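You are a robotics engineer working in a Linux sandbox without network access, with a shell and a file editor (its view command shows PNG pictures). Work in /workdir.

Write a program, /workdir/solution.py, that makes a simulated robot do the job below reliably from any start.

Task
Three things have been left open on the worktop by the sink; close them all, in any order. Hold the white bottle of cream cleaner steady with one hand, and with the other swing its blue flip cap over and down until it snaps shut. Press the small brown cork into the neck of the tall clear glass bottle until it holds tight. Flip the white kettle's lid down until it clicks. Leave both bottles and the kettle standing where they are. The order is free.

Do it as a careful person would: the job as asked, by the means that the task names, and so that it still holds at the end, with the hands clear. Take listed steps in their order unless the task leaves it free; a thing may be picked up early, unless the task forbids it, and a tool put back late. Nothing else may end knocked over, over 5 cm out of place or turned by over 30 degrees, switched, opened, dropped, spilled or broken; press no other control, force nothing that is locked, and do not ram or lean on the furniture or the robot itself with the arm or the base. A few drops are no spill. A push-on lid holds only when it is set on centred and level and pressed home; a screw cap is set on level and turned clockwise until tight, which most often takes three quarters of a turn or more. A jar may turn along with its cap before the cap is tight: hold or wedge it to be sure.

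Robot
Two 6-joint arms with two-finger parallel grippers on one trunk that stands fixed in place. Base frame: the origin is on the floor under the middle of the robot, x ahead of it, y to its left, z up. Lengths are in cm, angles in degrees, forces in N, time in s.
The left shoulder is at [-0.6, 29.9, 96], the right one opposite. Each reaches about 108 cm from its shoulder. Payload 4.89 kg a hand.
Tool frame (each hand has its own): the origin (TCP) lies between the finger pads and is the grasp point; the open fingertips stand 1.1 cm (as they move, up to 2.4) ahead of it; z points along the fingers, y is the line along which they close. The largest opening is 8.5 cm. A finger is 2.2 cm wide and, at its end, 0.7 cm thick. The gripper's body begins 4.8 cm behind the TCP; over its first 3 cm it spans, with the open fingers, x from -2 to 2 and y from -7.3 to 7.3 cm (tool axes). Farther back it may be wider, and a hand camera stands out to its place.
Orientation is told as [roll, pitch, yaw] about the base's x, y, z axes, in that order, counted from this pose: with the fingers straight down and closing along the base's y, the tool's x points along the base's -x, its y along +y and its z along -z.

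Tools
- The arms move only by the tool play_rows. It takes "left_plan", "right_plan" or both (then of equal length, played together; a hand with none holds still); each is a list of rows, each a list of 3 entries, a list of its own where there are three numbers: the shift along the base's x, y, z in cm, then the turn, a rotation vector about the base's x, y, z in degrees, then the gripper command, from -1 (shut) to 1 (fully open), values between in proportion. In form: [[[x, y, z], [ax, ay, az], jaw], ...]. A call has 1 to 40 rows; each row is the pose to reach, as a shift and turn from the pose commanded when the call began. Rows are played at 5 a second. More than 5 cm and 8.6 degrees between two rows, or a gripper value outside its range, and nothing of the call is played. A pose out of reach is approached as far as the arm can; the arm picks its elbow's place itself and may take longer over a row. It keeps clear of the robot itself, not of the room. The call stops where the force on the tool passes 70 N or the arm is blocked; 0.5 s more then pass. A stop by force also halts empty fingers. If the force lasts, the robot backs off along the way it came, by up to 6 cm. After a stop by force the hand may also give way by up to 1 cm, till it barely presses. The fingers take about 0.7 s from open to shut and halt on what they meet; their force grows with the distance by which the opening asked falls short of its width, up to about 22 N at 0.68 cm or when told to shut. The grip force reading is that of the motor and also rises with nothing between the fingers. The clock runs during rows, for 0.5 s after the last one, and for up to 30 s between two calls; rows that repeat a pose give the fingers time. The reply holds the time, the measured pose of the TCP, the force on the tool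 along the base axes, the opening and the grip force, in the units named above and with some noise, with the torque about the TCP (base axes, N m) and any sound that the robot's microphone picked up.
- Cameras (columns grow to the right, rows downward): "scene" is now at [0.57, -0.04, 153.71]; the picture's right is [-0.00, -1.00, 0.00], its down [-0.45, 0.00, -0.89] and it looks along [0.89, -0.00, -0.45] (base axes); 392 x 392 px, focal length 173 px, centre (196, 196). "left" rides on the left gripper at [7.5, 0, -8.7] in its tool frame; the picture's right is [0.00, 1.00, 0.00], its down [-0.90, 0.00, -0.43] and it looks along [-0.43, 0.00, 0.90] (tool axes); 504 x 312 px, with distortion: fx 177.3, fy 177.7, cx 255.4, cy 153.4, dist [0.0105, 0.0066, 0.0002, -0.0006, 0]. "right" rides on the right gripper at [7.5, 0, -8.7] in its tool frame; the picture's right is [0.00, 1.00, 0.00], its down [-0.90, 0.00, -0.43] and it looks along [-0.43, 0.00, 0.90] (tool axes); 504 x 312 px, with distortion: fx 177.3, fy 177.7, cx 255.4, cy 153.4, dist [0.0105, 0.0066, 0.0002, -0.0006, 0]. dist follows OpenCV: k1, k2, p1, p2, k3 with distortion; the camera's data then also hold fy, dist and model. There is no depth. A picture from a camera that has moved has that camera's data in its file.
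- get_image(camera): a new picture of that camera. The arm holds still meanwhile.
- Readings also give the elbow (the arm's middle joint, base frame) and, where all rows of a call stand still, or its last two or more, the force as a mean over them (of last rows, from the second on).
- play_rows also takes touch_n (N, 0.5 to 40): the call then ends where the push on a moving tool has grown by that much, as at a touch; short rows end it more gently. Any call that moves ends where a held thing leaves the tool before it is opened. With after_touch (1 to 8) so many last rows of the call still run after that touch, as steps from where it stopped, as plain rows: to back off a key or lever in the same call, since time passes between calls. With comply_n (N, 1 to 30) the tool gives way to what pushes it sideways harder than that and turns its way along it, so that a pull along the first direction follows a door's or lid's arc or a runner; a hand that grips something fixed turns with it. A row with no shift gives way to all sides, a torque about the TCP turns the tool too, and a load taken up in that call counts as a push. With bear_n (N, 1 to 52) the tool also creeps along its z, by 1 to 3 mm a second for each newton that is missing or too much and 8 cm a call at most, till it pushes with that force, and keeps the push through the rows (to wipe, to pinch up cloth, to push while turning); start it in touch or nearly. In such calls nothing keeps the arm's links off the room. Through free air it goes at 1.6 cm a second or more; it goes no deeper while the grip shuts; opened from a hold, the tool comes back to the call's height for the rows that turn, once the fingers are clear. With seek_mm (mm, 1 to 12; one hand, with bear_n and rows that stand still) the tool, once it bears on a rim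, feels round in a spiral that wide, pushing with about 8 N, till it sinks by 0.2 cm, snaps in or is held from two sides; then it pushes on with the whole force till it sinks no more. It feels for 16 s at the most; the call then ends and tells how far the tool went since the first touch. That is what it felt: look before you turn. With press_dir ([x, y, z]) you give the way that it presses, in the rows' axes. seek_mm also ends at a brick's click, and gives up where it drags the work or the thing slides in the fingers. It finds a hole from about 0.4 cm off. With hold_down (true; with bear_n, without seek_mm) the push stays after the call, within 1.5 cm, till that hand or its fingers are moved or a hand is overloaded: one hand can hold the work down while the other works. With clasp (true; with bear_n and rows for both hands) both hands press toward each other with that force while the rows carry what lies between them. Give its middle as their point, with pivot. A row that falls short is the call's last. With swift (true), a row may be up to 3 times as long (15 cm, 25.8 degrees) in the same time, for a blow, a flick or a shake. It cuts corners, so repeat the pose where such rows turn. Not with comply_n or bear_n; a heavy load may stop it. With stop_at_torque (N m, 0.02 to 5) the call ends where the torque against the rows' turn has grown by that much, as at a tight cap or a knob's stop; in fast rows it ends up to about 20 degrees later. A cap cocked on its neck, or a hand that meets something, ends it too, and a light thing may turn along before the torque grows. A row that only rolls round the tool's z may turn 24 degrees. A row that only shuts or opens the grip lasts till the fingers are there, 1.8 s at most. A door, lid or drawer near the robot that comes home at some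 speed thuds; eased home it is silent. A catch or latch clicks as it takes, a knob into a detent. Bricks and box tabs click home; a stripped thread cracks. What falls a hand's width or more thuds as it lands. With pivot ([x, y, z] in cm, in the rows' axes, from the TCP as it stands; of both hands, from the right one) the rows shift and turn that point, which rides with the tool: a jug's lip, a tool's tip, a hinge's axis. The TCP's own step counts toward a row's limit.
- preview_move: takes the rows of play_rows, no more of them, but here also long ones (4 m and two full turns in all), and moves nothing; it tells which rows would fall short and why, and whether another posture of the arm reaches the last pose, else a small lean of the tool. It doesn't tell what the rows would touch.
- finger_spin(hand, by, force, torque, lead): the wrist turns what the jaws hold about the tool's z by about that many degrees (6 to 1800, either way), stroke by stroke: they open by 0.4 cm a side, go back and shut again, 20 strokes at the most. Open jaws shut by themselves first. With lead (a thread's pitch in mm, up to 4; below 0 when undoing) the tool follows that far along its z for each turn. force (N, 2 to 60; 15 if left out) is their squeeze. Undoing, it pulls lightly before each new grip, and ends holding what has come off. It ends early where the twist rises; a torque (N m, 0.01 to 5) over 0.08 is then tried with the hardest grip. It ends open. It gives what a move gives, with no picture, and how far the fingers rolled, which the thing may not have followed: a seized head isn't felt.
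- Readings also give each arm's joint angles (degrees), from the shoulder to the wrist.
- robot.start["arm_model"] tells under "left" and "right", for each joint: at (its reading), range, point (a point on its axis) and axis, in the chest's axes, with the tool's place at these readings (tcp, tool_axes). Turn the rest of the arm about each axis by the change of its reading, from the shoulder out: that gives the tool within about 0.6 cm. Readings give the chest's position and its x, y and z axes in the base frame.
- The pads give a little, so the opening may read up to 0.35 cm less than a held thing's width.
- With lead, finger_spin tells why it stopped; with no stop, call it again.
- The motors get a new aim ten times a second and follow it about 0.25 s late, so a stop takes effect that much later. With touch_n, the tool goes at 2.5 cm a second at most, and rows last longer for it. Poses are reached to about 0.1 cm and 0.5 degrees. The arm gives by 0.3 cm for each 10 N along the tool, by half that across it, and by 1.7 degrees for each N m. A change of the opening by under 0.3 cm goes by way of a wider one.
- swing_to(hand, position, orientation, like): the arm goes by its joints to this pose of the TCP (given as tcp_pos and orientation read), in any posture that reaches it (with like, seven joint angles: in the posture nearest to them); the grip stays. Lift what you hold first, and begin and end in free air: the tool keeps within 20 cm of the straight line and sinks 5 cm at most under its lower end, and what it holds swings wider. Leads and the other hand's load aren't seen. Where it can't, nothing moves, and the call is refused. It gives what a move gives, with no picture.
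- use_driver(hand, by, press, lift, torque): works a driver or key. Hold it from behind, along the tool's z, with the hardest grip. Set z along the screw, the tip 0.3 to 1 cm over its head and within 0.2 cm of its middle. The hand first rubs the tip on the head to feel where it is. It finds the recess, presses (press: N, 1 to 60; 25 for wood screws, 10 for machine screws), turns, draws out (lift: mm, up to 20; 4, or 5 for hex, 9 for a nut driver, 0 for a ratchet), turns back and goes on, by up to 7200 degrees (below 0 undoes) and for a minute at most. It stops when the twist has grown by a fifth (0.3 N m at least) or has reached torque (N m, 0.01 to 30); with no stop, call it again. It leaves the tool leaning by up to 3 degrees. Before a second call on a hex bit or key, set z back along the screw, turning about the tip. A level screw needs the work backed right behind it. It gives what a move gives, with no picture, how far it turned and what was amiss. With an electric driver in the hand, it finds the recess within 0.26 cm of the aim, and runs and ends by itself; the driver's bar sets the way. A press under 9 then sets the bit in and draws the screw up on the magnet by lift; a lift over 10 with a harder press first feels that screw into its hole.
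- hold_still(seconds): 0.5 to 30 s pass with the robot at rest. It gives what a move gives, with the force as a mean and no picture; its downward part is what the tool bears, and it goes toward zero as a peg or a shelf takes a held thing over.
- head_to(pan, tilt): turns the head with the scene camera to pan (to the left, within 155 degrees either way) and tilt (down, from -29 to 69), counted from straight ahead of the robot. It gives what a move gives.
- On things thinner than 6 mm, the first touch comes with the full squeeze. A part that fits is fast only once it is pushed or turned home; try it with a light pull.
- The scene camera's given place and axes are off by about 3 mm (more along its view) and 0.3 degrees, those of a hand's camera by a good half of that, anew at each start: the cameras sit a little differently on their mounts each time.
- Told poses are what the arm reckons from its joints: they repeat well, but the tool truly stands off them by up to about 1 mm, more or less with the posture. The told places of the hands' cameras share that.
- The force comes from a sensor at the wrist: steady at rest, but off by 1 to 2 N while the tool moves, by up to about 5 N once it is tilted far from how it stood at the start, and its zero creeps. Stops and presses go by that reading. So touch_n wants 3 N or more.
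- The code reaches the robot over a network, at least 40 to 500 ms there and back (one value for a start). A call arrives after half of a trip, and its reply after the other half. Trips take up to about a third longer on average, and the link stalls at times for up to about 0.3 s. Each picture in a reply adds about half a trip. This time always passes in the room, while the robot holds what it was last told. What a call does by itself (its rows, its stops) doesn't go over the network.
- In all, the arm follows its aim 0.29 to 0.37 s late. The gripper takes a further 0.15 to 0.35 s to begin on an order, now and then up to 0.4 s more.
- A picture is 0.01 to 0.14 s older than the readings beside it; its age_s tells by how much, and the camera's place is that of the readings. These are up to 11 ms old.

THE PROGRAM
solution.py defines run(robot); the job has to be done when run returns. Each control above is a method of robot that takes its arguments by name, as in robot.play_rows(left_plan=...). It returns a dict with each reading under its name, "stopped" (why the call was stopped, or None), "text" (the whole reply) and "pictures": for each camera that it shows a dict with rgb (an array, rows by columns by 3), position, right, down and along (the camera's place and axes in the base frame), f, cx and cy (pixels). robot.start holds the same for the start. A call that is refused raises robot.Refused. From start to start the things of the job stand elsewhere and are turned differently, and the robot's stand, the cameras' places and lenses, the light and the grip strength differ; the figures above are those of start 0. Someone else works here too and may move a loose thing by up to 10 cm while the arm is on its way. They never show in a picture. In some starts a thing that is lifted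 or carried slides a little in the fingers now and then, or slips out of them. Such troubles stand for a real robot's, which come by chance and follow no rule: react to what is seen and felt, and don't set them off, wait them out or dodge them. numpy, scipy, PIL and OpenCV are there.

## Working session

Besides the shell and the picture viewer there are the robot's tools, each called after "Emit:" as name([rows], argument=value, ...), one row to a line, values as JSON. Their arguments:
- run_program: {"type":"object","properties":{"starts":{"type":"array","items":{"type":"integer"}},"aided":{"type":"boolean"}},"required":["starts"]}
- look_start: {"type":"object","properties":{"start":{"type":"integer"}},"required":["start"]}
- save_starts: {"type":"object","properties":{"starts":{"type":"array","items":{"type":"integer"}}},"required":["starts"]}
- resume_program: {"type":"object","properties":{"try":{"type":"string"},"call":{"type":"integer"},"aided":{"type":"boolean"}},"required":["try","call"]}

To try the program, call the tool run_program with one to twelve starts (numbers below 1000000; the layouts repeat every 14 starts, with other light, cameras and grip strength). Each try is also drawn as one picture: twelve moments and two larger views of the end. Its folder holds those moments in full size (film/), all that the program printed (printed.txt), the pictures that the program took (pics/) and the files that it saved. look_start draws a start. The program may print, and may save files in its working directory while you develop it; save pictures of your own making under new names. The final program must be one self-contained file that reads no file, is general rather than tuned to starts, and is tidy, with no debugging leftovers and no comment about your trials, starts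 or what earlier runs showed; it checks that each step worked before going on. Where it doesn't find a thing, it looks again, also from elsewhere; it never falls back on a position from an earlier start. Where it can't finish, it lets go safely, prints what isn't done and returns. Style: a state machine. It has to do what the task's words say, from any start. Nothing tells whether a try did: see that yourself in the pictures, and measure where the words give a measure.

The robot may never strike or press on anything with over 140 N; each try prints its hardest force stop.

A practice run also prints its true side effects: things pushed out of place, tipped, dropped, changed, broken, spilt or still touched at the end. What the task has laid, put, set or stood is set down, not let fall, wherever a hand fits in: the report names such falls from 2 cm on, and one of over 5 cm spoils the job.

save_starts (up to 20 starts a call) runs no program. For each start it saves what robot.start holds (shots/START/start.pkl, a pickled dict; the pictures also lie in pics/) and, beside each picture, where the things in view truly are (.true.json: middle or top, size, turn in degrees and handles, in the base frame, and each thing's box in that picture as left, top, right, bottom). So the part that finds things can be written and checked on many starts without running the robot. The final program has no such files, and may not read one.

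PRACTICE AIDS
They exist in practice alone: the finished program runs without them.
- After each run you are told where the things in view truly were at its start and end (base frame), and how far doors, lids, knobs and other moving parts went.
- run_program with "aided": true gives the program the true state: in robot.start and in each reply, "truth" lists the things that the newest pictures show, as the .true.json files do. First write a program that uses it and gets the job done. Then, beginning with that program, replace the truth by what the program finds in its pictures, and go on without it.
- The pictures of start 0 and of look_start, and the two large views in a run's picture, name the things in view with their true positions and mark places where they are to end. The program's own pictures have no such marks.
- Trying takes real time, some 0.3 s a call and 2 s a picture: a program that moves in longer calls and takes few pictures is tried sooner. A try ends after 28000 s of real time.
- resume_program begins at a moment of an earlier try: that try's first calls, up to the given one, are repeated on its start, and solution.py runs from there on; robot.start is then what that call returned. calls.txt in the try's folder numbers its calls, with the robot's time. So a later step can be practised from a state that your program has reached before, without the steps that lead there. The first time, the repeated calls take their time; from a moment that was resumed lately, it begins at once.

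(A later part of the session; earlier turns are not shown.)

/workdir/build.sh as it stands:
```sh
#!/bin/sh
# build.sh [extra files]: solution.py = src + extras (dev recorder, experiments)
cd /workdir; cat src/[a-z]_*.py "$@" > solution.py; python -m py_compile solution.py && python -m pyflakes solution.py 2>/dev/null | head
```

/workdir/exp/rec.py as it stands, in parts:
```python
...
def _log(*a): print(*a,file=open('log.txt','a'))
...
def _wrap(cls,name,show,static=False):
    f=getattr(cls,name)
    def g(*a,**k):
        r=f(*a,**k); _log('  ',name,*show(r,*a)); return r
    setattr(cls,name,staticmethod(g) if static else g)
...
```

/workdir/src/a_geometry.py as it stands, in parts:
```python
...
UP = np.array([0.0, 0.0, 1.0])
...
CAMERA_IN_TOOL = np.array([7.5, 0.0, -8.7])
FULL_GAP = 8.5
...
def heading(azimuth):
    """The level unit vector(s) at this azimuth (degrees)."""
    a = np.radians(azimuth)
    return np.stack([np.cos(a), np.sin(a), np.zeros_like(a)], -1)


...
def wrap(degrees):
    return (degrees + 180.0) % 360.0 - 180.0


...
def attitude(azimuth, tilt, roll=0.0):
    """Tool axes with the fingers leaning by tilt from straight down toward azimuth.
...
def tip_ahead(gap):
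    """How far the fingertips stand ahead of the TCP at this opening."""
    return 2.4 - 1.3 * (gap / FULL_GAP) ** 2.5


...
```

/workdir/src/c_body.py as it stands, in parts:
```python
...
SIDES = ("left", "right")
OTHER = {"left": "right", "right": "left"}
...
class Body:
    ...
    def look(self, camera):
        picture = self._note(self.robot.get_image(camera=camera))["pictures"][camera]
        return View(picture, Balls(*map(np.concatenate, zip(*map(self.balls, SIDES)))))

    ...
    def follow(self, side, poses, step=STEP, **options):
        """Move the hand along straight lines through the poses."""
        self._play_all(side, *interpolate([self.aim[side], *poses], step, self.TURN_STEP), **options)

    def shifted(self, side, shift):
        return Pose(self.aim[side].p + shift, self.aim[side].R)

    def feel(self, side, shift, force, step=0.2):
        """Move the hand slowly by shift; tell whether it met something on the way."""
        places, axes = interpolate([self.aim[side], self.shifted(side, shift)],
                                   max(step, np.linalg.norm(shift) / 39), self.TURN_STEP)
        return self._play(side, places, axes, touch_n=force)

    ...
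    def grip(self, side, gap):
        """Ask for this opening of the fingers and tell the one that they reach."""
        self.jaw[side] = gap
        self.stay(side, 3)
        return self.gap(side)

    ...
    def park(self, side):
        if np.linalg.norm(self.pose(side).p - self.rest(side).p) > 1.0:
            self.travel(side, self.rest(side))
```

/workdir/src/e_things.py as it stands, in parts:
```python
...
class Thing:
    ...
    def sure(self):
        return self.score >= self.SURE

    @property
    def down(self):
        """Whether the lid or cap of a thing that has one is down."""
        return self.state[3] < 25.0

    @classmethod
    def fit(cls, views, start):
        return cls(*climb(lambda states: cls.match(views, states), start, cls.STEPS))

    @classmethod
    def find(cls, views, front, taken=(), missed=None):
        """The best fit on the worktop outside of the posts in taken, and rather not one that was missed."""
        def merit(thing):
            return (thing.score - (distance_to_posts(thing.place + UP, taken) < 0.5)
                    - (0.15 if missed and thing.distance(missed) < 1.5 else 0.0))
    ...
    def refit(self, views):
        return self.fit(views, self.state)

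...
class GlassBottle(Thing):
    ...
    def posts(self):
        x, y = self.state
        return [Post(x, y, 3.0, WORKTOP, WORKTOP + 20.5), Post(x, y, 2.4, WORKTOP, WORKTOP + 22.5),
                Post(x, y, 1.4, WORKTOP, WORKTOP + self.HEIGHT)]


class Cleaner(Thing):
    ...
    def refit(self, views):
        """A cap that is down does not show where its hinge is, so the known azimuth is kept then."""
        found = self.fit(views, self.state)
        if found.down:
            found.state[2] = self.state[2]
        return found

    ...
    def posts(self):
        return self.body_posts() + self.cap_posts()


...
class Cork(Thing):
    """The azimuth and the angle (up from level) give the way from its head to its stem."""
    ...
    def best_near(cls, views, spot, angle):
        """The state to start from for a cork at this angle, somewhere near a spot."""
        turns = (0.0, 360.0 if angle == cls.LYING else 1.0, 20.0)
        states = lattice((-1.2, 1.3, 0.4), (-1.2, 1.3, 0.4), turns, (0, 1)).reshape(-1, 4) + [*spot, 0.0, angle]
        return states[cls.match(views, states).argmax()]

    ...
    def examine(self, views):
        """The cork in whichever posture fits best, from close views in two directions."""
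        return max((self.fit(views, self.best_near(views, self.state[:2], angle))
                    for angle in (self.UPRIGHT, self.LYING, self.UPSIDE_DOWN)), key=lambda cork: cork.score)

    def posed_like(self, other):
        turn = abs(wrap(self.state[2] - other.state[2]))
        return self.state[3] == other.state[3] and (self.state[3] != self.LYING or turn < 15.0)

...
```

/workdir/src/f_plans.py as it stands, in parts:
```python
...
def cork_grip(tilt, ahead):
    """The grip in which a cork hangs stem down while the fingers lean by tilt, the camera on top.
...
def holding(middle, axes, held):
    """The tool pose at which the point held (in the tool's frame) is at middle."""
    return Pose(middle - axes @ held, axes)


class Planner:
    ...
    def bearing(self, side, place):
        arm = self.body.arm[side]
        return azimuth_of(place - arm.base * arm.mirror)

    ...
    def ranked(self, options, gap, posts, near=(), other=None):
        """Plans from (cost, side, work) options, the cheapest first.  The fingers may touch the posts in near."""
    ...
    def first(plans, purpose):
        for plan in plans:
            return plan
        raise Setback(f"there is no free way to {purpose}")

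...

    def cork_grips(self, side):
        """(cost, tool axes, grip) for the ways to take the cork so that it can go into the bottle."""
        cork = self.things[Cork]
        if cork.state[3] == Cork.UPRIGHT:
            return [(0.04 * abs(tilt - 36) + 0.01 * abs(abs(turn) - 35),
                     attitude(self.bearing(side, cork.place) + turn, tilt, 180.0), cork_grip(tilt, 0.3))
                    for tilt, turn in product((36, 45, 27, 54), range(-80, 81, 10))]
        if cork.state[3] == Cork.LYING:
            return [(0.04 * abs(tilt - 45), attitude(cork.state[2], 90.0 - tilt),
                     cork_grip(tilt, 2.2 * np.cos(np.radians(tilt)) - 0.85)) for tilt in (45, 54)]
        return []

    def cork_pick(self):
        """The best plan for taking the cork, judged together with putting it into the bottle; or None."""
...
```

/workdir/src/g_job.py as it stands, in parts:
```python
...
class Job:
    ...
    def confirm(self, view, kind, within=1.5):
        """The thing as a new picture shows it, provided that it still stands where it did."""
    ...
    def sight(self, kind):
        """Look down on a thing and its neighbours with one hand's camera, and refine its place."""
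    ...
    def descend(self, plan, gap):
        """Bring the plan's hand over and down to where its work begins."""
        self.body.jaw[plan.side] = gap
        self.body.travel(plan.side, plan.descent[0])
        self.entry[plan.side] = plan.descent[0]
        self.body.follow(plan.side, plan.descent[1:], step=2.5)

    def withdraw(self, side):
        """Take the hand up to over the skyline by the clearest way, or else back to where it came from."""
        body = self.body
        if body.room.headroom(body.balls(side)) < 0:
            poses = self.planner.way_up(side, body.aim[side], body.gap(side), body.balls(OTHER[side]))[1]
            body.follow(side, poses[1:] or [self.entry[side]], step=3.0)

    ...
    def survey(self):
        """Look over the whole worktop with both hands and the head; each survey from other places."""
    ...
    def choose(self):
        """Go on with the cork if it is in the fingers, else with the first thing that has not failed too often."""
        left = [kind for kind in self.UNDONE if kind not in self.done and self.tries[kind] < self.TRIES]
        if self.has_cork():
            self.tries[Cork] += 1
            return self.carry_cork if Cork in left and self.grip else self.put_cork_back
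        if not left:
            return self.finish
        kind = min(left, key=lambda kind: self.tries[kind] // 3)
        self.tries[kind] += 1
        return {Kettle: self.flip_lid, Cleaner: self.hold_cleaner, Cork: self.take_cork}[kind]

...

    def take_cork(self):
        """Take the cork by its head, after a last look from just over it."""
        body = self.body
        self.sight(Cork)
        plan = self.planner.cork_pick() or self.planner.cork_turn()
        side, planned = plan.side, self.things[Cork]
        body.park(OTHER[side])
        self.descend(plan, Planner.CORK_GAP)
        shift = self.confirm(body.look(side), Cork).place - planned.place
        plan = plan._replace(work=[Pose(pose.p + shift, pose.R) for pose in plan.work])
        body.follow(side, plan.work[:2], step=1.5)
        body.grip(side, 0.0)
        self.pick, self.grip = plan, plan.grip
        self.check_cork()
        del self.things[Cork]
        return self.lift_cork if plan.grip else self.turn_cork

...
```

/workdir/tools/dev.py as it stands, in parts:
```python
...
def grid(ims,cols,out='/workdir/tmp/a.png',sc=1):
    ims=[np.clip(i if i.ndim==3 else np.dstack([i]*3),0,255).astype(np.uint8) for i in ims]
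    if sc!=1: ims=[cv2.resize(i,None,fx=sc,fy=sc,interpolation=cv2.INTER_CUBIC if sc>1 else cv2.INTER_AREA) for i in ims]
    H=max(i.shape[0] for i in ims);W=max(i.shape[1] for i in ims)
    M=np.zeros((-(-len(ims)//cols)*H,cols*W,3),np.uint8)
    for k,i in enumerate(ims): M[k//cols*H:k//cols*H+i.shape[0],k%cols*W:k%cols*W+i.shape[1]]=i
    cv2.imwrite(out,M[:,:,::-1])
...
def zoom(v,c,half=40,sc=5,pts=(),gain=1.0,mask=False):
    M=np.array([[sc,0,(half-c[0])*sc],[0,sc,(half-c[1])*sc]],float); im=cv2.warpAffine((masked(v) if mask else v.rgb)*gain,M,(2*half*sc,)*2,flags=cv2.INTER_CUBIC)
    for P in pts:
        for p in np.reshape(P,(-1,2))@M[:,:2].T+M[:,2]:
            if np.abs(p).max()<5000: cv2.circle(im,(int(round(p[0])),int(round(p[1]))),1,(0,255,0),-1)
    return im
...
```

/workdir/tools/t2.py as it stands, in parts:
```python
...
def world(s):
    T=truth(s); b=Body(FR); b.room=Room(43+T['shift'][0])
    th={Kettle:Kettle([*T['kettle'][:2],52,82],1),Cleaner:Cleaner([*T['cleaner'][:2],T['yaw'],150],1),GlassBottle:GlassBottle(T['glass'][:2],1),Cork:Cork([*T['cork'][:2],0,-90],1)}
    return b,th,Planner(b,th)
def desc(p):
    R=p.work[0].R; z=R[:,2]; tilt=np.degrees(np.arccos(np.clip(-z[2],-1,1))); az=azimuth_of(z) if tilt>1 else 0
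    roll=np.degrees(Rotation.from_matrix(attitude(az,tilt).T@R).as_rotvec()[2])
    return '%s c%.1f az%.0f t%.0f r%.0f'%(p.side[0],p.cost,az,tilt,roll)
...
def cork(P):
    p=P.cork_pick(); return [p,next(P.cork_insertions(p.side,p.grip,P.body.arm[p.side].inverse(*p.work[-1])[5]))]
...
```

```bash
cd /workdir && python - <<'E'
p='src/f_plans.py'; s=open(p).read()
old='''    def cork_grips(self, side):
'''
new='''    def cork_inspection(self):
        """The plan for looking at the cork at a slant from two sides; or None."""
        middle = Cork.middle(self.things[Cork].state)
        options = []
        for side, turn, spread in product(SIDES, range(-100, 101, 20), (35, 20)):
            azimuths = self.bearing(side, middle) + turn + np.array([-spread, spread])
            options.append((0.01 * abs(turn) + 0.1 * (35 - spread) + 0.004 * abs(self.bearing(side, middle)), side,
                            [holding(middle + 12.0 * UP - 14.0 * heading(azimuth), attitude(azimuth, 15), CAMERA_IN_TOOL)
                             for azimuth in azimuths]))
        return next(self.ranked(options, FULL_GAP, self.posts()), None)

    def cork_grips(self, side):
'''
assert old in s; open(p,'w').write(s.replace(old,new))

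p='src/e_things.py'; s=open(p).read()
old=s[s.index("    def posed_like"):s.index("    @classmethod\n    def in_fingers")]
open(p,'w').write(s.replace(old,''))

p='src/g_job.py'; s=open(p).read()
old=s[s.index("    def take_cork"):s.index("        plan = self.planner.cork_pick() or")]
new='''    def sight_cork(self):
        """Look down on the cork.  If it may have fallen or been turned, it gets a closer look."""
        self.sight(Cork)
        untouched = self.tries[Cork] == 1 and self.things[Cork].state[3] == Cork.UPRIGHT
        self.plan = None if untouched else self.planner.cork_inspection()
        return self.inspect_cork if self.plan else self.take_cork

    def inspect_cork(self):
        """See from two sides whether the cork stands on its stem, lies or stands on its head."""
        body, side = self.body, self.plan.side
        body.park(OTHER[side])
        self.descend(self.plan, FULL_GAP)
        views = [body.look(side)]
        body.follow(side, self.plan.work[1:], step=2.5)
        views.append(body.look(side))
        self.things[Cork] = self.things[Cork].examine(views)
        self.things[Cork] = self.confirm(views[-1], Cork)
        self.withdraw(side)
        return self.take_cork

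    def take_cork(self):
        """Take the cork by its head, after a last look from just over it."""
        body = self.body
'''
s=s.replace(old,new).replace("Cork: self.take_cork}[kind]","Cork: self.sight_cork}[kind]")
open(p,'w').write(s)
E
cat tools/t9.py; cat tools/t2.py; cat tools/sum.py
```

```text
__name__='x'; exec(open('tools/t2.py').read())
for xy in ((57,35),(48,20),(70,25),(50,45),(60,5),(75,10),(60,-15)):
    out=''
    for az,ang in [(a,0) for a in range(0,360,30)]+[(0,90)]:
        b,th,P=world(9); th[Kettle].state[3]=0; th[Cleaner].state[3]=0
        th[Cork].state[:]=(*xy,az,ang)
        try:
            p=P.cork_pick() or P.cork_turn(); out+=' %d:%s%s/%.0f'%(az,p.side[0],p.grip.tilt if p.grip else 'T',p.cost)
            if ang: out+=' '+desc(p)
        except Setback: out+=' %d:--'%az
    print(xy,out)
exec(open('tools/dev.py').read())
np.set_printoptions(precision=1,suppress=True,linewidth=220)
class FR: start=_d
def world(s):
    T=truth(s); b=Body(FR); b.room=Room(43+T['shift'][0])
    th={Kettle:Kettle([*T['kettle'][:2],52,82],1),Cleaner:Cleaner([*T['cleaner'][:2],T['yaw'],150],1),GlassBottle:GlassBottle(T['glass'][:2],1),Cork:Cork([*T['cork'][:2],0,-90],1)}
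    return b,th,Planner(b,th)
def desc(p):
    R=p.work[0].R; z=R[:,2]; tilt=np.degrees(np.arccos(np.clip(-z[2],-1,1))); az=azimuth_of(z) if tilt>1 else 0
    roll=np.degrees(Rotation.from_matrix(attitude(az,tilt).T@R).as_rotvec()[2])
    return '%s c%.1f az%.0f t%.0f r%.0f'%(p.side[0],p.cost,az,tilt,roll)
def tryit(f):
    t=time.time()
    try: r=f(); r=' | '.join(map(desc,[r] if isinstance(r,Plan) else r))
    except Setback as e: r='FAIL '+str(e)
    return r+' %.1fs'%(time.time()-t)
def cork(P):
    p=P.cork_pick(); return [p,next(P.cork_insertions(p.side,p.grip,P.body.arm[p.side].inverse(*p.work[-1])[5]))]
if __name__=='__main__':
  for s in sorted(RUNS):
    b,th,P=world(s)
    k=tryit(P.lid_flip); th[Kettle].state[3]=0
    c=tryit(P.cleaner_hold); th[Cleaner].state[3]=0
    print(s,k,'##',c,'##',tryit(lambda:cork(P)))
import sys,re,glob
for r in sys.argv[1:]:
    L=open(r+'/log.txt').read().split('\n'); out=r.split('/')[-1]
    for i,l in enumerate(L):
        if 'in_fingers' in l: out+=' F'+l.split('in_fingers')[1].strip().replace('  ',' ')
        m=re.search(r"seat_cork . n\d+ \{'touch_n.*?\[([-\d.]+), ([-\d.]+), ([-\d.]+)\] err \[ *\S+ +\S+ +([-\d.]+) *\].*gap (\S+) (\S+)",l)
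        if m: out+=' depth %.2f gap %s grip %s'%(2.0-float(m[4]),m[5],m[6])
        if 'seat_cork' in l and 'bear_n' in l: out+=' snap' if 'snap' in l else ' NOSNAP'
        if 'centred' in l: c=l.split(']')[1].split()[0]; out+=' c'+c
        if 'lid_up' in l: out+=' lid'+l.split()[1]
        if 'snap_cap' in l and 'touch_n' in l: out+=' cap'+(' click' if 'click' in l else ' -')
        if 'pop' in l or 'thud' in l: out+=' POP/THUD'
    sc={}
    for l in L:
        m=re.search(r'refit (\w+) .*\] (\S+) d(\S+)',l)
        if m: sc.setdefault(m[1][:2],[]).append(float(m[2]))
    print(out,' min',{k:min(v) for k,v in sc.items()})
```

```bash
cd /workdir && cat > exp/lie.py <<'E'


# ---- experiment: lay the cork down or put it on its head, then do the cork's part of the job
_wrap(Cork,'examine',lambda r,s,v:(r.state,[round(s.fit(v,s.best_near(v,s.state[:2],a)).score,2) for a in (-90,0,90)]))
def run(robot):
    J=Job(robot); b=J.body; s='left'; P=J.planner
    rng=np.random.default_rng(int(robot.start['pictures']['scene']['rgb'].sum()))
    J.survey(); J.sight(Cork)
    bear=P.bearing(s,J.things[Cork].place)
    def down(first,gap=5.0):
        plan=P.first(P.ranked([(0,s,[first,first])],5.0,P.posts(Cork)),'x'); J.descend(plan,gap)
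    def turn(cork,A,B,new):
        tip=tip_ahead(2.28); t=np.arccos(-A[2,2]); mid=Cork.middle(cork.state); m2=Cork.middle(new.state)
        pt=np.array([0,0,tip-(0.85 if t<0.1 else 0.1)])
        down(holding(mid+5*UP,A,pt)); b.follow(s,[holding(mid,A,pt)],step=1.5); b.grip(s,0.0)
        b.follow(s,[holding(mid+5*UP,A,pt),holding(m2+5*UP,B,pt)],step=2.0)
        b.follow(s,[holding(m2+0.8*UP,B,pt)],step=1.5); b.feel(s,-0.85*UP,3.0); b.grip(s,5.0); b.follow(s,[b.shifted(s,5*UP)],step=2.0); J.withdraw(s)
        return new
    c=J.things[Cork]
    down(holding(Cork.middle(c.state)+5*UP,attitude(bear-35,36,180),cork_grip(36,0.3).point))
    c=c.refit([b.look(s)]); J.withdraw(s); xy=c.state[:2].copy()
    mode=MODES[int(rng.integers(len(MODES)))]
    az=bear+rng.uniform(-100,-60)
    if mode!='up': c=turn(c,attitude(az,-45,0),attitude(az,45,0),Cork([*xy,az,0],1))
    if mode=='lying':
        az2=az+rng.uniform(-180,180); r=0 if abs(wrap(az2-bear))<110 else 180
        if r: A,B=attitude(az,0,180),attitude(az2,0,180)
        else: A,B=attitude(az,0,0),attitude(az2,0,0)
        mid=attitude(bear,0,0)
        c=turn(c,A,B,Cork([*xy,az2,0],1))
    if mode=='inv':
        az2=bear+90+rng.uniform(-15,15)
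        c=turn(c,attitude(az,0,0),attitude(az2,0,0),Cork([*xy,az2,0],1))
        c=turn(c,attitude(az2,-45,0),attitude(az2,45,0),Cork([*xy,az2,90],1))
    print('made',mode,c.state); _log('MADE',mode,c.state)
    b.park(s); J.tries[Cork]=1; J.done|={Kettle,Cleaner}; J.run()
MODES=['lying','lying','inv']
E
./build.sh exp/rec.py exp/lie.py; for s in 0 1 2 3 4 5 6 7 8 9 10 11 12 13; do python - <<E
__name__='x'; exec(open('tools/t2.py').read())
b,th,P=world($s); t=time.time(); p=P.cork_inspection(); print($s,p and desc(p),'%.1f'%(time.time()-t))
E
done
```

```text
0 l c0.4 az-3 t15 r-0 0.0
1 l c0.4 az-83 t15 r0 0.0
2 l c0.5 az-87 t15 r0 0.0
3 l c0.0 az-43 t15 r0 0.0
4 l c0.0 az-43 t15 r0 0.0
5 l c0.0 az-37 t15 r-0 0.0
6 l c0.1 az-48 t15 r-0 0.0
7 l c0.2 az-63 t15 r-0 0.0
8 l c0.0 az-43 t15 r0 0.0
9 l c0.0 az-37 t15 r-0 0.0
10 l c0.1 az-50 t15 r0 0.0
11 l c0.0 az-43 t15 r0 0.0
12 l c1.1 az-143 t15 r-0 0.0
13 l c0.0 az-37 t15 r-0 0.0
```

Emit:
run_program(starts=[8,9,10,13,22,24], aided=true)

```text
start 8: the program ran to its end; ended at 328 s after 151 calls; force stops 0; side effects: none; picture: runs/022_start8/film.png
truly, at the start (base frame, cm): cream cleaner middle [48.3, -12.7, 100.3], turned -89.0 degrees; cream cleaner flip lid middle [52.2, -12.6, 111.4], turned to 150.0 degrees (shut 0.0, open 150.0); tall glass bottle middle [70.1, 17.7, 107.5], turned -118.0 degrees; kettle lid middle [63.8, -38.7, 121.4], turned to 81.9 degrees (shut 0.0, open 82.0)
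truly, at the end (base frame, cm): cream cleaner middle [48.3, -12.7, 100.3], turned -89.0 degrees; cream cleaner flip lid middle [52.2, -12.6, 111.4], turned to 150.0 degrees (shut 0.0, open 150.0); tall glass bottle middle [70.2, 17.7, 107.5], turned -118.0 degrees; kettle lid middle [63.8, -38.7, 121.4], turned to 81.9 degrees (shut 0.0, open 82.0)
truly, parts that move: cream cleaner flip lid turns from 0 (shut) to 150 (open) degrees: 150 at the start, 150 to 150 on the way, 150 at the end; kettle lid turns from 0 (shut) to 82 (open) degrees: 81.9 at the start, 81.9 to 81.9 on the way, 81.9 at the end
made lying [ 57.15  34.89 -98.4    0.  ]
Setback in test_cork: the left hand was stopped on its way

start 9: the program ran to its end; ended at 262 s after 118 calls; force stops 0; side effects: none; picture: runs/022_start9/film.png
truly, at the start (base frame, cm): cream cleaner middle [72.3, -10.6, 100.3], turned -159.0 degrees; cream cleaner flip lid middle [73.7, -14.3, 111.4], turned to 150.0 degrees (shut 0.0, open 150.0); tall glass bottle middle [72.1, 39.0, 107.5], turned -43.0 degrees; kettle lid middle [68.8, -33.7, 121.4], turned to 81.9 degrees (shut 0.0, open 82.0)
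truly, at the end (base frame, cm): cream cleaner middle [72.3, -10.6, 100.3], turned -159.0 degrees; cream cleaner flip lid middle [73.7, -14.3, 111.4], turned to 150.0 degrees (shut 0.0, open 150.0); tall glass bottle middle [72.0, 39.6, 107.5], turned -52.0 degrees; kettle lid middle [68.8, -33.7, 121.4], turned to 81.9 degrees (shut 0.0, open 82.0); tall bottle's cork middle [72.0, 39.6, 125.4], turned 120.0 degrees
truly, parts that move: cream cleaner flip lid turns from 0 (shut) to 150 (open) degrees: 150 at the start, 150 to 150 on the way, 150 at the end; kettle lid turns from 0 (shut) to 82 (open) degrees: 81.9 at the start, 81.9 to 81.9 on the way, 81.9 at the end
made lying [  61.94   39.84 -155.93    0.  ]

start 10: the program ran to its end; ended at 189 s after 86 calls; force stops 0; side effects: none; picture: runs/022_start10/film.png
truly, at the start (base frame, cm): cream cleaner middle [59.1, -13.3, 100.3], turned 169.0 degrees; cream cleaner flip lid middle [58.3, -17.2, 111.4], turned to 150.0 degrees (shut 0.0, open 150.0); tall glass bottle middle [66.2, 17.4, 107.5], turned 173.0 degrees; kettle lid middle [58.8, -43.7, 121.4], turned to 81.9 degrees (shut 0.0, open 82.0)
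truly, at the end (base frame, cm): cream cleaner middle [59.1, -13.3, 100.3], turned 169.0 degrees; cream cleaner flip lid middle [58.3, -17.2, 111.4], turned to 150.0 degrees (shut 0.0, open 150.0); tall glass bottle middle [66.1, 17.5, 107.5], turned 174.0 degrees; kettle lid middle [58.8, -43.7, 121.4], turned to 81.9 degrees (shut 0.0, open 82.0)
truly, parts that move: cream cleaner flip lid turns from 0 (shut) to 150 (open) degrees: 150 at the start, 150 to 150 on the way, 150 at the end; kettle lid turns from 0 (shut) to 82 (open) degrees: 81.9 at the start, 81.9 to 81.9 on the way, 81.9 at the end
made lying [52.15 29.74 53.06  0.  ]

start 13: the program crashed; ended at 36 s after 18 calls; force stops 0; side effects: none; picture: runs/022_start13/film.png
truly, at the start (base frame, cm): cream cleaner middle [64.9, 1.8, 100.3], turned -50.0 degrees; cream cleaner flip lid middle [67.9, 4.3, 111.4], turned to 150.0 degrees (shut 0.0, open 150.0); tall glass bottle middle [61.3, 18.4, 107.5], turned 101.0 degrees; kettle lid middle [68.8, -33.7, 121.4], turned to 81.9 degrees (shut 0.0, open 82.0)
truly, at the end (base frame, cm): cream cleaner middle [64.9, 1.8, 100.3], turned -50.0 degrees; cream cleaner flip lid middle [67.9, 4.3, 111.4], turned to 150.0 degrees (shut 0.0, open 150.0); tall glass bottle middle [61.3, 18.4, 107.5], turned 101.0 degrees; kettle lid middle [68.8, -33.7, 121.4], turned to 81.9 degrees (shut 0.0, open 82.0); tall bottle's cork middle [62.0, 40.0, 91.8], turned -90.0 degrees
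truly, parts that move: cream cleaner flip lid turns from 0 (shut) to 150 (open) degrees: 150 at the start, 150 to 150 on the way, 150 at the end; kettle lid turns from 0 (shut) to 82 (open) degrees: 81.9 at the start, 81.9 to 81.9 on the way, 81.9 at the end
Traceback (most recent call last):
  File "solution.py", line 1669, in run
    if mode!='up': c=turn(c,attitude(az,-45,0),attitude(az,45,0),Cork([*xy,az,0],1))
                     ~~~~^^^^^^^^^^^^^^^^^^^^^^^^^^^^^^^^^^^^^^^^^^^^^^^^^^^^^^^^^^^
  File "solution.py", line 1660, in turn
    down(holding(mid+5*UP,A,pt)); b.follow(s,[holding(mid,A,pt)],step=1.5); b.grip(s,0.0)
    ~~~~^^^^^^^^^^^^^^^^^^^^^^^^
  File "solution.py", line 1656, in down
    plan=P.first(P.ranked([(0,s,[first,first])],5.0,P.posts(Cork)),'x'); J.descend(plan,gap)
  File "solution.py", line 1639, in _f
    r=_first(plans,purpose)
  File "solution.py", line 1055, in first
    raise Setback(f"there is no free way to {purpose}")
<run_path>.Setback: there is no free way to x

start 22: the program ran to its end; ended at 255 s after 119 calls; force stops 0; side effects: none; picture: runs/022_start22/film.png
truly, at the start (base frame, cm): cream cleaner middle [48.3, -12.7, 100.3], turned -89.0 degrees; cream cleaner flip lid middle [52.2, -12.6, 111.4], turned to 150.0 degrees (shut 0.0, open 150.0); tall glass bottle middle [70.1, 17.7, 107.5], turned -118.0 degrees; kettle lid middle [63.8, -38.7, 121.4], turned to 81.9 degrees (shut 0.0, open 82.0)
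truly, at the end (base frame, cm): cream cleaner middle [48.3, -12.7, 100.3], turned -89.0 degrees; cream cleaner flip lid middle [52.2, -12.6, 111.4], turned to 150.0 degrees (shut 0.0, open 150.0); tall glass bottle middle [70.0, 18.1, 107.5], turned -118.0 degrees; kettle lid middle [63.8, -38.7, 121.4], turned to 81.9 degrees (shut 0.0, open 82.0)
truly, parts that move: cream cleaner flip lid turns from 0 (shut) to 150 (open) degrees: 150 at the start, 150 to 150 on the way, 150 at the end; kettle lid turns from 0 (shut) to 82 (open) degrees: 81.9 at the start, 81.9 to 81.9 on the way, 81.9 at the end
made lying [  57.11   34.77 -114.44    0.  ]

start 24: the program ran to its end; ended at 182 s after 89 calls; force stops 0; side effects: none; picture: runs/022_start24/film.png
truly, at the start (base frame, cm): cream cleaner middle [59.1, -13.3, 100.3], turned 169.0 degrees; cream cleaner flip lid middle [58.3, -17.2, 111.4], turned to 150.0 degrees (shut 0.0, open 150.0); tall glass bottle middle [66.2, 17.4, 107.5], turned 173.0 degrees; kettle lid middle [58.8, -43.7, 121.4], turned to 81.9 degrees (shut 0.0, open 82.0)
truly, at the end (base frame, cm): cream cleaner middle [59.1, -13.3, 100.3], turned 169.0 degrees; cream cleaner flip lid middle [58.3, -17.2, 111.4], turned to 150.0 degrees (shut 0.0, open 150.0); tall glass bottle middle [66.1, 17.0, 107.5], turned 172.0 degrees; kettle lid middle [58.8, -43.7, 121.4], turned to 81.9 degrees (shut 0.0, open 82.0)
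truly, parts that move: cream cleaner flip lid turns from 0 (shut) to 150 (open) degrees: 150 at the start, 150 to 150 on the way, 150 at the end; kettle lid turns from 0 (shut) to 82 (open) degrees: 81.9 at the start, 81.9 to 81.9 on the way, 81.9 at the end
made lying [  51.96   29.96 -146.81    0.  ]
```

```bash
cd /workdir && for s in 8 9; do echo == $s; sed -n '/MADE/,$p' runs/022_start$s/log.txt | grep -v -E "survey|look v|recover|n2[0-9] " | cut -c1-190 | head -70; done
```

```text
== 8
MADE lying [ 57.15  34.89 -98.4    0.  ]
 102.5 park l n14  [34.02, 51.98, 140.59] err [ 0.02 -0.02  0.09] F [ 0.2  0.3 -0.1] gap 5.04 0.0  
   take_stock front 43.0 Kettle[ 68.18 -33.42  53.06  82.  ] 0.46 Cleaner[ 48.38 -12.83   3.   147.5 ] 0.57 GlassBottle[70.12 17.75] 0.56 Cork[ 56.96  34.69 261.25   0.  ] 0.67
 130.4 sight_cork l n7  [52.49, 35.28, 132.84] err [-0.02 -0.05  0.04] F [-0.2  0.4  0.3] gap 8.52 0.1  
   refit Cork [ 56.81  35.27 255.62   0.  ] 0.59 d0.60
 133.1 inspect_cork l n6  [53.48, 38.27, 131.14] err [-0.01 -0.04  0.07] F [0.5 0.4 1.1] gap 8.52 0.1  
 137.1 inspect_cork l n15  [53.45, 38.34, 96.77] err [-0.04  0.03  0.09] F [0.5 0.7 0.9] gap 8.52 0.1  
 140.5 inspect_cork l n10  [52.83, 33.19, 96.78] err [ 0.01 -0.    0.1 ] F [0.8 0.6 0. ] gap 8.52 0.2  
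   examine [ 56.98  35.06 259.38   0.  ] [0.23, 0.68, 0.35]
   refit Cork [ 56.89  34.89 258.75   0.  ] 0.76 d0.19
 144.9 inspect_cork l n13  [52.81, 33.16, 131.14] err [-0.01 -0.03  0.08] F [ 0.2  0.6 -0.6] gap 8.52 0.0  
 149.7 take_cork l n19  [57.14, 36.38, 132.03] err [-0.05 -0.04  0.1 ] F [0.4 1.4 1.6] gap 5.04 0.1  
 153.7 take_cork l n15  [57.18, 36.43, 97.88] err [-0.01  0.01  0.04] F [0.5 1.5 2. ] gap 5.04 0.1  
   refit Cork [ 57.24  35.4  260.62   0.  ] 0.81 d0.62
 156.1 take_cork l n5  [57.55, 36.89, 92.93] err [ 0.   -0.03  0.09] F [0.6 1.3 1.9] gap 5.04 0.1  
 158.3 take_cork l n3  [57.55, 36.89, 92.94] err [ 0.   -0.03  0.1 ] F [0.5  1.45 1.82] gap 2.28 35.3  
 162.3 lift_cork l n15  [57.17, 36.44, 132.02] err [-0.02  0.02  0.09] F [0.6 1.3 1.6] gap 2.28 35.6  
   plan the bottle's mouth l c0.1 az19 t22 r180 [0.   0.   0.27]
 166.6 carry_cork l n16  [66.67, 16.49, 132.03] err [ 0.03 -0.04  0.03] F [0.5 0.8 0. ] gap 2.28 35.6  
 168.0 carry_cork l n2  [66.68, 16.51, 131.85] err [ 0.04 -0.02  0.13] F [0.5 0.6 0.2] gap 2.28 36.2  
   refit GlassBottle [70.57 17.65] 0.76 d0.46
   centred [70.41 17.79] 6.17 cam [ 70.13  17.75 142.73]
 169.7 find_mouth l n1  [66.89, 16.59, 131.85] err [-0.03  0.02  0.13] F [ 0.3  0.4 -0.3] gap 2.28 35.2  
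   refit GlassBottle [70.51 17.62] 0.75 d0.20
   centred [70.42 17.8 ] 6.44 cam [ 70.34  17.88 142.74]
 172.2 aim_cork l n5  [68.74, 17.24, 130.93] err [-0.07 -0.    0.16] F [0.4 1.1 0. ] gap 2.28 36.0  
   in_fingers [ 0.81  0.32 -1.84]
 173.9 aim_cork l n1  [68.05, 17.0, 130.71] err [ 0.05  0.06 -0.07] F [ 1.   1.1 -0.2] gap 2.28 36.0  
 175.1 aim_cork l n1  [68.07, 16.9, 130.71] err [ 0.11  0.03 -0.13] F [ 0.9  0.9 -0.3] gap 2.28 36.1  
 176.4 aim_cork l n1  [67.97, 16.89, 130.81] err [-0.03 -0.05  0.03] F [ 0.9  1.1 -0.2] gap 2.28 35.8  
 177.8 seat_cork l n2  [67.97, 16.9, 130.81] err [-0.03 -0.04  0.03] F [ 0.9   1.21 -0.26] gap 2.28 35.9  
 181.5 seat_cork l n19 {'touch_n': 3.0} [67.96, 16.92, 128.42] err [-0.04 -0.02  1.44] F [ 0.4  1.  -0.4] gap 2.28 35.8  stopped in row 15 (left hand): the force on the tool changed by as mu
 183.9 seat_cork l n7 {'bear_n': 13.7} [67.8, 16.92, 128.25] err [-0.16  0.   -0.17] F [ 1.28  1.17 11.75] gap 2.28 35.8  
 185.5 test_cork l n3  [67.85, 16.92, 128.26] err [ 0.05  0.   -0.44] F [1.16 1.32 6.3 ] gap 2.28 35.3  
 187.1 test_cork l n3  [67.89, 16.92, 128.29] err [ 0.04  0.   -0.12] F [0.34 1.19 3.91] gap 2.28 35.6  
 188.7 test_cork l n3  [67.89, 16.92, 128.31] err [ 0.04  0.   -0.25] F [0.58 1.07 0.64] gap 2.28 35.4  
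 190.3 test_cork l n3  [67.91, 16.9, 128.37] err [ 0.02 -0.02 -0.09] F [ 0.66  1.08 -0.67] gap 2.28 35.7  
 191.9 test_cork l n3  [67.92, 16.92, 128.57] err [ 0.03  0.   -0.04] F [ 0.59  1.08 -0.78] gap 2.28 35.6  
 193.5 test_cork l n3  [67.9, 16.92, 128.72] err [ 0.01  0.   -0.04] F [ 0.69  1.04 -0.77] gap 2.28 35.7  
 195.2 test_cork l n3  [67.91, 16.93, 128.81] err [ 0.02  0.01 -0.1 ] F [ 0.68  0.86 -0.79] gap 2.28 35.6  
 196.8 test_cork l n3  [67.92, 16.92, 131.35] err [ 0.03  0.   -0.06] F [ 0.5  1.  -0.8] gap 2.28 35.7  
 199.1 test_cork l n5  [67.01, 16.66, 131.63] err [ 0.08  0.08 -0.09] F [0.7 0.5 0. ] gap 0.0 26.5 thud stopped in row 5 (left hand): the held thing left the tool; the commanded pose is now 
   take_stock front 42.8 Kettle[ 67.89 -33.24  55.88  82.  ] 0.47 Cleaner[ 48.33 -12.8    2.   151.5 ] 0.60 GlassBottle[70.07 17.8 ] 0.60 Cork[65.19  4.87 73.12  0.  ] 0.73
 234.7 sight_cork l n15  [59.15, 4.95, 132.71] err [ 0.05  0.   -0.09] F [-0.1  0.3  0. ] gap 0.0 25.8  
   refit Cork [65.19  5.36 78.12  0.  ] 0.68 d0.49
   refit GlassBottle [70.07 18.15] 0.70 d0.35
   refit Cleaner [ 48.3  -12.33   2.5  149.5 ] 0.67 d0.48
 237.3 inspect_cork l n5  [61.21, 7.49, 131.02] err [ 0.04  0.11 -0.05] F [0.2 0.6 0.4] gap 8.48 0.0  
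 241.3 inspect_cork l n15  [61.15, 7.39, 96.64] err [-0.02  0.01 -0.04] F [0.5 0.8 0.7] gap 8.48 0.0  
 245.0 inspect_cork l n10  [62.0, 2.32, 96.64] err [ 0.09  0.05 -0.04] F [ 0.   0.3 -0.4] gap 8.48 0.0  
   examine [65.06  5.21 72.5   0.  ] [0.26, 0.75, 0.32]
   refit Cork [64.95  4.96 71.25  0.  ] 0.84 d0.27
 249.5 inspect_cork l n13  [61.99, 2.37, 131.02] err [ 0.08  0.1  -0.06] F [ 0.1  0.1 -1. ] gap 8.48 0.1  
 251.7 take_cork l n5  [53.08, 11.08, 131.85] err [ 0.02  0.09 -0.08] F [ 0.3 -0.8 -1.8] gap 5.0 0.1  
 255.8 take_cork l n16  [64.5, 3.55, 97.73] err [ 0.05  0.06 -0.11] F [-0.2 -0.4 -1.3] gap 5.0 0.1  
   refit Cork [65.21  4.77 75.    0.  ] 0.82 d0.32
 258.4 take_cork l n5  [64.77, 3.4, 92.82] err [ 0.06  0.09 -0.02] F [-0.1 -0.4 -1.7] gap 5.0 0.1  
 260.6 take_cork l n3  [64.76, 3.4, 92.82] err [ 0.05  0.09 -0.02] F [-0.21 -0.5  -1.8 ] gap 2.28 36.0  
 264.8 lift_cork l n16  [53.1, 11.03, 131.85] err [ 0.04  0.04 -0.08] F [-0.2 -0.5 -1.9] gap 2.28 35.4  
   plan the bottle's mouth l c0.1 az-61 t22 r180 [0.   0.   0.27]
 269.4 carry_cork l n18  [68.35, 21.1, 131.94] err [ 0.08  0.08 -0.06] F [0.3 0.9 0.8] gap 2.28 36.2  
 270.8 carry_cork l n2  [68.33, 21.09, 131.7] err [ 0.06  0.07 -0.02] F [0.6 0.9 1.2] gap 2.28 36.0  
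   refit GlassBottle [70.27 17.32] 0.77 d0.52
   centred [70.21 17.53] 5.19 cam [ 70.06  17.99 142.64]
 272.5 find_mouth l n1  [68.43, 20.64, 131.69] err [ 0.01  0.08 -0.03] F [0.5 1.2 1.3] gap 2.28 35.8  
   refit GlassBottle [70.31 17.3 ] 0.72 d0.25
   centred [70.25 17.52] 5.20 cam [ 70.19  17.53 142.63]
 275.1 aim_cork l n5  [69.51, 19.06, 130.74] err [ 0.09  0.05 -0.03] F [0.6 2.4 2.2] gap 2.28 35.6  
   in_fingers [-0.04 -0.15  0.03]
 276.7 aim_cork l n1  [69.43, 19.15, 130.75] err [ 0.08  0.04 -0.04] F [1.  2.5 2.2] gap 2.28 36.0  
== 9
MADE lying [  61.94   39.84 -155.93    0.  ]
 100.0 park l n9  [33.92, 51.96, 140.46] err [-0.08 -0.04 -0.04] F [ 0.8  0.5 -0.4] gap 5.04 0.0  
   take_stock front 48.2 Kettle[ 72.9  -28.21  55.56  82.  ] 0.43 Cleaner[ 72.2  -10.45 291.   148.5 ] 0.61 GlassBottle[71.82 39.42] 0.60 Cork[ 61.74  39.9  206.25   0.  ] 0.74
 125.8 sight_cork l n8  [57.24, 40.04, 132.81] err [-0.01 -0.03  0.01] F [ 0.   0.4 -0.2] gap 8.51 0.1  
   refit Cork [ 61.72  40.09 203.12   0.  ] 0.68 d0.19
   refit GlassBottle [71.8  39.47] 0.71 d0.06
 128.2 inspect_cork l n6  [58.1, 42.8, 131.12] err [-0.03  0.    0.05] F [ 0.9 -0.1  1. ] gap 8.51 0.2  
 132.1 inspect_cork l n15  [58.06, 42.83, 96.69] err [-0.07  0.03  0.01] F [0.5 0.3 0.8] gap 8.51 0.0  
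 135.3 inspect_cork l n10  [57.94, 37.65, 96.69] err [-0.01  0.02  0.01] F [1.5 0.6 0.5] gap 8.51 0.1  
   examine [ 61.84  39.93 205.     0.  ] [0.35, 0.8, 0.37]
   refit Cork [ 61.76  39.87 205.     0.  ] 0.86 d0.09
 139.4 inspect_cork l n13  [57.91, 37.62, 131.02] err [-0.04 -0.01 -0.05] F [1.3 0.5 0. ] gap 8.51 0.1  
   plan the cork l c3.8 az0 t0 r-25 [ 0.    0.   34.26]
 140.9 take_cork l n3  [61.73, 39.87, 131.88] err [-0.03 -0.   -0.02] F [ 0.3  0.6 -0.2] gap 5.04 0.0  
 144.8 take_cork l n15  [61.68, 39.92, 97.63] err [-0.08  0.05 -0.01] F [0.2 0.2 0.4] gap 5.04 0.0  
   refit Cork [ 61.82  39.87 203.75   0.  ] 0.83 d0.06
 147.0 take_cork l n5  [61.81, 39.93, 92.68] err [-0.01  0.06  0.04] F [-0.2  0.2  0.2] gap 5.04 0.0  
 149.1 take_cork l n3  [61.81, 39.93, 92.7] err [-0.01  0.06  0.06] F [0.   0.16 0.06] gap 2.32 22.3  
 152.9 turn_cork l n15  [61.77, 39.92, 97.63] err [-0.05  0.05 -0.01] F [ 0.7  0.  -0.4] gap 2.28 21.6  
 161.4 set_cork_down l n3  [61.8, 39.9, 92.58] err [-0.02  0.03  0.14] F [ 0.53  0.34 -0.19] gap 5.04 0.0  
 162.9 set_cork_down l n3  [61.78, 39.9, 97.58] err [-0.04  0.03  0.14] F [ 0.   0.1 -0.5] gap 5.04 0.1  
   take_stock front 48.2 Kettle[ 72.75 -28.25  55.88  82.  ] 0.47 Cleaner[ 72.22 -10.47 291.   148.5 ] 0.65 GlassBottle[71.82 39.42] 0.60 Cork[ 61.67  40.   115.     0.  ] 0.74
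 197.0 sight_cork l n8  [57.15, 40.13, 132.76] err [-0.02 -0.03 -0.04] F [ 0.3  0.6 -0.3] gap 8.51 0.1  
   refit Cork [ 61.88  39.81 126.88   0.  ] 0.63 d0.28
   refit GlassBottle [71.7  39.47] 0.70 d0.13
 199.5 inspect_cork l n6  [58.26, 42.56, 131.08] err [-0.03  0.02  0.01] F [1.3 0.3 0.5] gap 8.51 0.0  
 203.4 inspect_cork l n15  [58.26, 42.5, 96.66] err [-0.03 -0.04 -0.02] F [0.8 0.2 0.6] gap 8.51 0.0  
 206.6 inspect_cork l n10  [58.08, 37.4, 96.67] err [-0.01  0.02 -0.01] F [ 2.1  0.9 -0.3] gap 8.51 0.0  
   examine [ 61.91  40.1  116.25   0.  ] [0.3, 0.83, 0.43]
   refit Cork [ 61.8   40.06 113.12   0.  ] 0.81 d0.12
 210.7 inspect_cork l n13  [57.97, 37.36, 131.0] err [-0.12 -0.02 -0.07] F [2.3 0.6 0.2] gap 8.51 0.0  
 214.6 take_cork l n15  [54.9, 26.81, 131.91] err [-0.06 -0.    0.07] F [ 1.5 -0.3 -2.1] gap 5.04 0.1  
 218.7 take_cork l n16  [62.42, 38.5, 97.73] err [-0.06  0.02 -0.  ] F [ 1.8 -0.4 -2.1] gap 5.04 0.3  
   refit Cork [ 61.84  40.06 116.25   0.  ] 0.86 d0.04
 220.9 take_cork l n5  [62.49, 38.54, 92.7] err [-0.02  0.06 -0.03] F [ 1.6 -0.2 -2.3] gap 5.04 0.0  
 222.9 take_cork l n3  [62.49, 38.55, 92.73] err [-0.02  0.07 -0.  ] F [ 1.65 -0.08 -1.81] gap 2.32 21.7  
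 227.0 lift_cork l n16  [54.92, 26.84, 131.78] err [-0.04  0.03 -0.06] F [ 2.  -0.1 -2.7] gap 2.28 21.8  
   plan the bottle's mouth l c0.1 az-32 t22 r180 [0.   0.   0.27]
 231.5 carry_cork l n18  [68.63, 41.47, 132.03] err [-0.07  0.07  0.03] F [ 1.2 -0.4  0.9] gap 2.28 21.7  
 232.8 carry_cork l n2  [68.64, 41.45, 131.72] err [-0.06  0.05 -0.  ] F [1.3 0.2 1.5] gap 2.28 21.1  
   refit GlassBottle [72.17 39.52] 0.81 d0.36
   centred [72.09 39.45] 9.76 cam [ 71.74  39.45 142.58]
 234.2 find_mouth l n1  [68.95, 41.44, 131.7] err [-0.1   0.04 -0.02] F [1.7 0.1 0.5] gap 2.28 21.8  
   refit GlassBottle [72.12 39.57] 0.80 d0.13
   centred [72.14 39.46] 10.65 cam [ 72.1   39.46 142.61]
 236.3 aim_cork l n4  [70.76, 40.37, 130.98] err [-0.03  0.06  0.04] F [ 3.  -0.4  1.4] gap 2.28 21.8  
   in_fingers [ 0.29 -0.4  -1.38]
 237.8 aim_cork l n1  [70.5, 40.63, 130.92] err [-0.03 -0.03  0.02] F [ 3.2 -1.4  1.2] gap 2.28 21.6  
 238.9 aim_cork l n1  [70.53, 40.75, 130.93] err [ 0.   -0.    0.02] F [ 2.5 -1.3  1. ] gap 2.28 22.0  
 240.2 seat_cork l n2  [70.53, 40.75, 130.93] err [ 0.   -0.    0.02] F [ 2.59 -1.13  0.98] gap 2.28 22.1  
 244.3 seat_cork l n19 {'touch_n': 3.0} [70.52, 40.71, 128.05] err [-0.01 -0.04  0.94] F [ 3.  -0.7  2.9] gap 2.28 21.6  stopped in row 17 (left hand): the force on the tool changed by as mu
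 246.6 seat_cork l n7 {'bear_n': 15.0} [70.4, 40.75, 127.81] err [-0.12  0.04 -0.24] F [ 3.67 -1.18 12.16] gap 2.28 21.2 snap 
 248.1 test_cork l n3  [70.48, 40.73, 127.8] err [ 0.08 -0.02 -0.46] F [ 3.35 -0.86  6.25] gap 2.28 22.3  
 249.5 test_cork l n3  [70.47, 40.73, 127.81] err [-0.01  0.   -0.14] F [ 3.31 -0.64  4.5 ] gap 2.28 21.5  
 251.0 test_cork l n3  [70.51, 40.75, 127.82] err [ 0.03  0.02 -0.28] F [ 2.95 -0.5  -0.12] gap 2.28 21.6  
 252.4 test_cork l n3  [70.53, 40.74, 127.98] err [ 0.02 -0.01  0.01] F [ 2.61 -0.93 -2.36] gap 2.28 21.4  
 253.7 test_cork l n2  [70.56, 40.71, 127.83] err [ 0.05 -0.04  0.06] F [ 2.7 -0.7 -0.8] gap 2.28 21.7  
 255.8 release_cork l n3  [70.48, 40.76, 127.85] err [-0.03  0.01  0.08] F [ 2.74 -0.75  1.03] gap 5.0 0.1  
 257.0 release_cork l n2  [70.48, 40.77, 130.84] err [-0.03  0.02  0.07] F [ 2.8 -0.6  0.9] gap 5.0 0.0  
```

```bash
cd /workdir && for s in 8 9 10 22 24; do echo == $s; grep -E "in_fingers|examine|seat_cork.*(touch|bear)|thud|pop|plan the cork|centred" runs/022_start$s/log.txt | cut -c1-150; done; cat > tmp/q.py <<'E'
exec(open('tools/dev.py').read())
ims=[]
for s in (8,9,10,22,24):
    for v in views(f'runs/022_start{s}','aim_cork'):
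        ims.append(zoom(v,(255,182),half=45,sc=3,gain=1.0))
grid(ims,5)
E
python tmp/q.py
```

```text
== 8
   examine [ 56.98  35.06 259.38   0.  ] [0.23, 0.68, 0.35]
   centred [70.41 17.79] 6.17 cam [ 70.13  17.75 142.73]
   centred [70.42 17.8 ] 6.44 cam [ 70.34  17.88 142.74]
   in_fingers [ 0.81  0.32 -1.84]
 181.5 seat_cork l n19 {'touch_n': 3.0} [67.96, 16.92, 128.42] err [-0.04 -0.02  1.44] F [ 0.4  1.  -0.4] gap 2.28 35.8  stopped in row 15 (left hand)
 183.9 seat_cork l n7 {'bear_n': 13.7} [67.8, 16.92, 128.25] err [-0.16  0.   -0.17] F [ 1.28  1.17 11.75] gap 2.28 35.8  
 199.1 test_cork l n5  [67.01, 16.66, 131.63] err [ 0.08  0.08 -0.09] F [0.7 0.5 0. ] gap 0.0 26.5 thud stopped in row 5 (left hand): the held thing l
   examine [65.06  5.21 72.5   0.  ] [0.26, 0.75, 0.32]
   centred [70.21 17.53] 5.19 cam [ 70.06  17.99 142.64]
   centred [70.25 17.52] 5.20 cam [ 70.19  17.53 142.63]
   in_fingers [-0.04 -0.15  0.03]
 281.1 seat_cork l n19 {'touch_n': 3.0} [69.39, 19.17, 129.27] err [0.04 0.06 2.28] F [1.1 2.1 3.2] gap 2.28 35.4  stopped in row 10 (left hand): the 
 283.4 seat_cork l n7 {'bear_n': 16.1} [69.21, 19.21, 129.13] err [-0.18  0.04 -0.14] F [ 1.42  2.97 13.2 ] gap 2.28 35.2  
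   centred [70.24 17.54] 5.90 cam [ 70.21  17.56 142.59]
   in_fingers [ 0.18 -0.36 -0.91]
 308.0 seat_cork l n19 {'touch_n': 3.0} [69.23, 19.5, 128.32] err [-0.07 -0.    1.31] F [0.5 2.5 3.4] gap 2.28 35.4  stopped in row 15 (left hand): th
 310.4 seat_cork l n7 {'bear_n': 20.1} [69.12, 19.51, 128.07] err [-0.11  0.01 -0.25] F [ 0.47  2.05 15.84] gap 2.28 35.5 snap 
== 9
   examine [ 61.84  39.93 205.     0.  ] [0.35, 0.8, 0.37]
   plan the cork l c3.8 az0 t0 r-25 [ 0.    0.   34.26]
   examine [ 61.91  40.1  116.25   0.  ] [0.3, 0.83, 0.43]
   centred [72.09 39.45] 9.76 cam [ 71.74  39.45 142.58]
   centred [72.14 39.46] 10.65 cam [ 72.1   39.46 142.61]
   in_fingers [ 0.29 -0.4  -1.38]
 244.3 seat_cork l n19 {'touch_n': 3.0} [70.52, 40.71, 128.05] err [-0.01 -0.04  0.94] F [ 3.  -0.7  2.9] gap 2.28 21.6  stopped in row 17 (left hand)
 246.6 seat_cork l n7 {'bear_n': 15.0} [70.4, 40.75, 127.81] err [-0.12  0.04 -0.24] F [ 3.67 -1.18 12.16] gap 2.28 21.2 snap 
== 10
   examine [51.9  29.8  51.25  0.  ] [0.24, 0.69, 0.38]
   centred [66.32 17.13] 6.76 cam [ 66.27  17.08 142.62]
   in_fingers [ 0.16 -0.45 -1.  ]
 171.6 seat_cork l n19 {'touch_n': 3.0} [65.29, 19.07, 128.22] err [-0.02 -0.04  1.2 ] F [ 3.2 -1.1  2.5] gap 2.28 26.2  stopped in row 15 (left hand)
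 173.9 seat_cork l n7 {'bear_n': 14.1} [65.23, 19.05, 128.07] err [-0.06 -0.02 -0.15] F [ 3.61 -1.66 10.8 ] gap 2.28 26.4 snap 
== 22
   examine [ 56.92  34.84 246.25   0.  ] [0.26, 0.73, 0.32]
   centred [70.31 17.8 ] 6.15 cam [ 70.39  17.16 142.57]
   centred [70.32 17.73] 6.30 cam [ 70.26  17.78 142.66]
   in_fingers [ 0.5   0.14 -1.25]
 180.1 seat_cork l n19 {'touch_n': 3.0} [68.2, 17.09, 127.79] err [-0.    0.01  0.79] F [ 2.7 -3.2  0.5] gap 2.26 35.6  stopped in row 18 (left hand):
 182.4 seat_cork l n7 {'bear_n': 13.7} [68.07, 17.12, 127.77] err [-0.13  0.03 -0.02] F [ 3.52 -3.4  12.5 ] gap 2.26 35.7  
   centred [70.31 17.73] 6.52 cam [ 70.38  17.58 142.61]
   in_fingers [ 0.05 -0.07 -1.12]
 208.1 seat_cork l n19 {'touch_n': 3.0} [68.17, 17.11, 127.78] err [ 0.09 -0.02  0.75] F [ 3.1 -3.2  0.6] gap 2.26 35.4  stopped in row 18 (left hand)
 210.5 seat_cork l n7 {'bear_n': 17.6} [67.97, 17.06, 127.72] err [-0.2  -0.05 -0.06] F [ 3.62 -2.69 15.59] gap 2.26 35.8  
   centred [70.33 17.71] 6.91 cam [ 70.37  17.69 142.47]
   in_fingers [-0.01 -0.02 -1.06]
 234.7 seat_cork l n19 {'touch_n': 3.0} [68.48, 17.12, 127.97] err [-0.01 -0.    1.  ] F [ 3.3 -3.   1. ] gap 2.26 35.8  stopped in row 17 (left hand)
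 237.1 seat_cork l n7 {'bear_n': 15.6} [68.33, 17.12, 127.83] err [-0.15  0.   -0.14] F [ 3.35 -2.93 13.17] gap 2.26 36.1 snap 
== 24
   examine [ 52.19  29.92 210.62   0.  ] [0.34, 0.83, 0.44]
   centred [66.22 17.51] 4.84 cam [ 66.05  17.2  142.69]
   centred [66.23 17.48] 5.15 cam [ 66.28  17.52 142.69]
   in_fingers [ 0.07  0.14 -0.78]
 163.0 seat_cork l n19 {'touch_n': 3.0} [64.49, 17.13, 128.06] err [ 0.01 -0.03  1.15] F [-1.1 -1.5 -5.4] gap 2.28 35.7 snap stopped in row 17 (left h
 165.1 seat_cork l n7 {'bear_n': 10.4} [64.41, 17.2, 128.01] err [-0.08  0.07 -0.05] F [-0.02 -1.53  9.47] gap 2.28 35.9  
```

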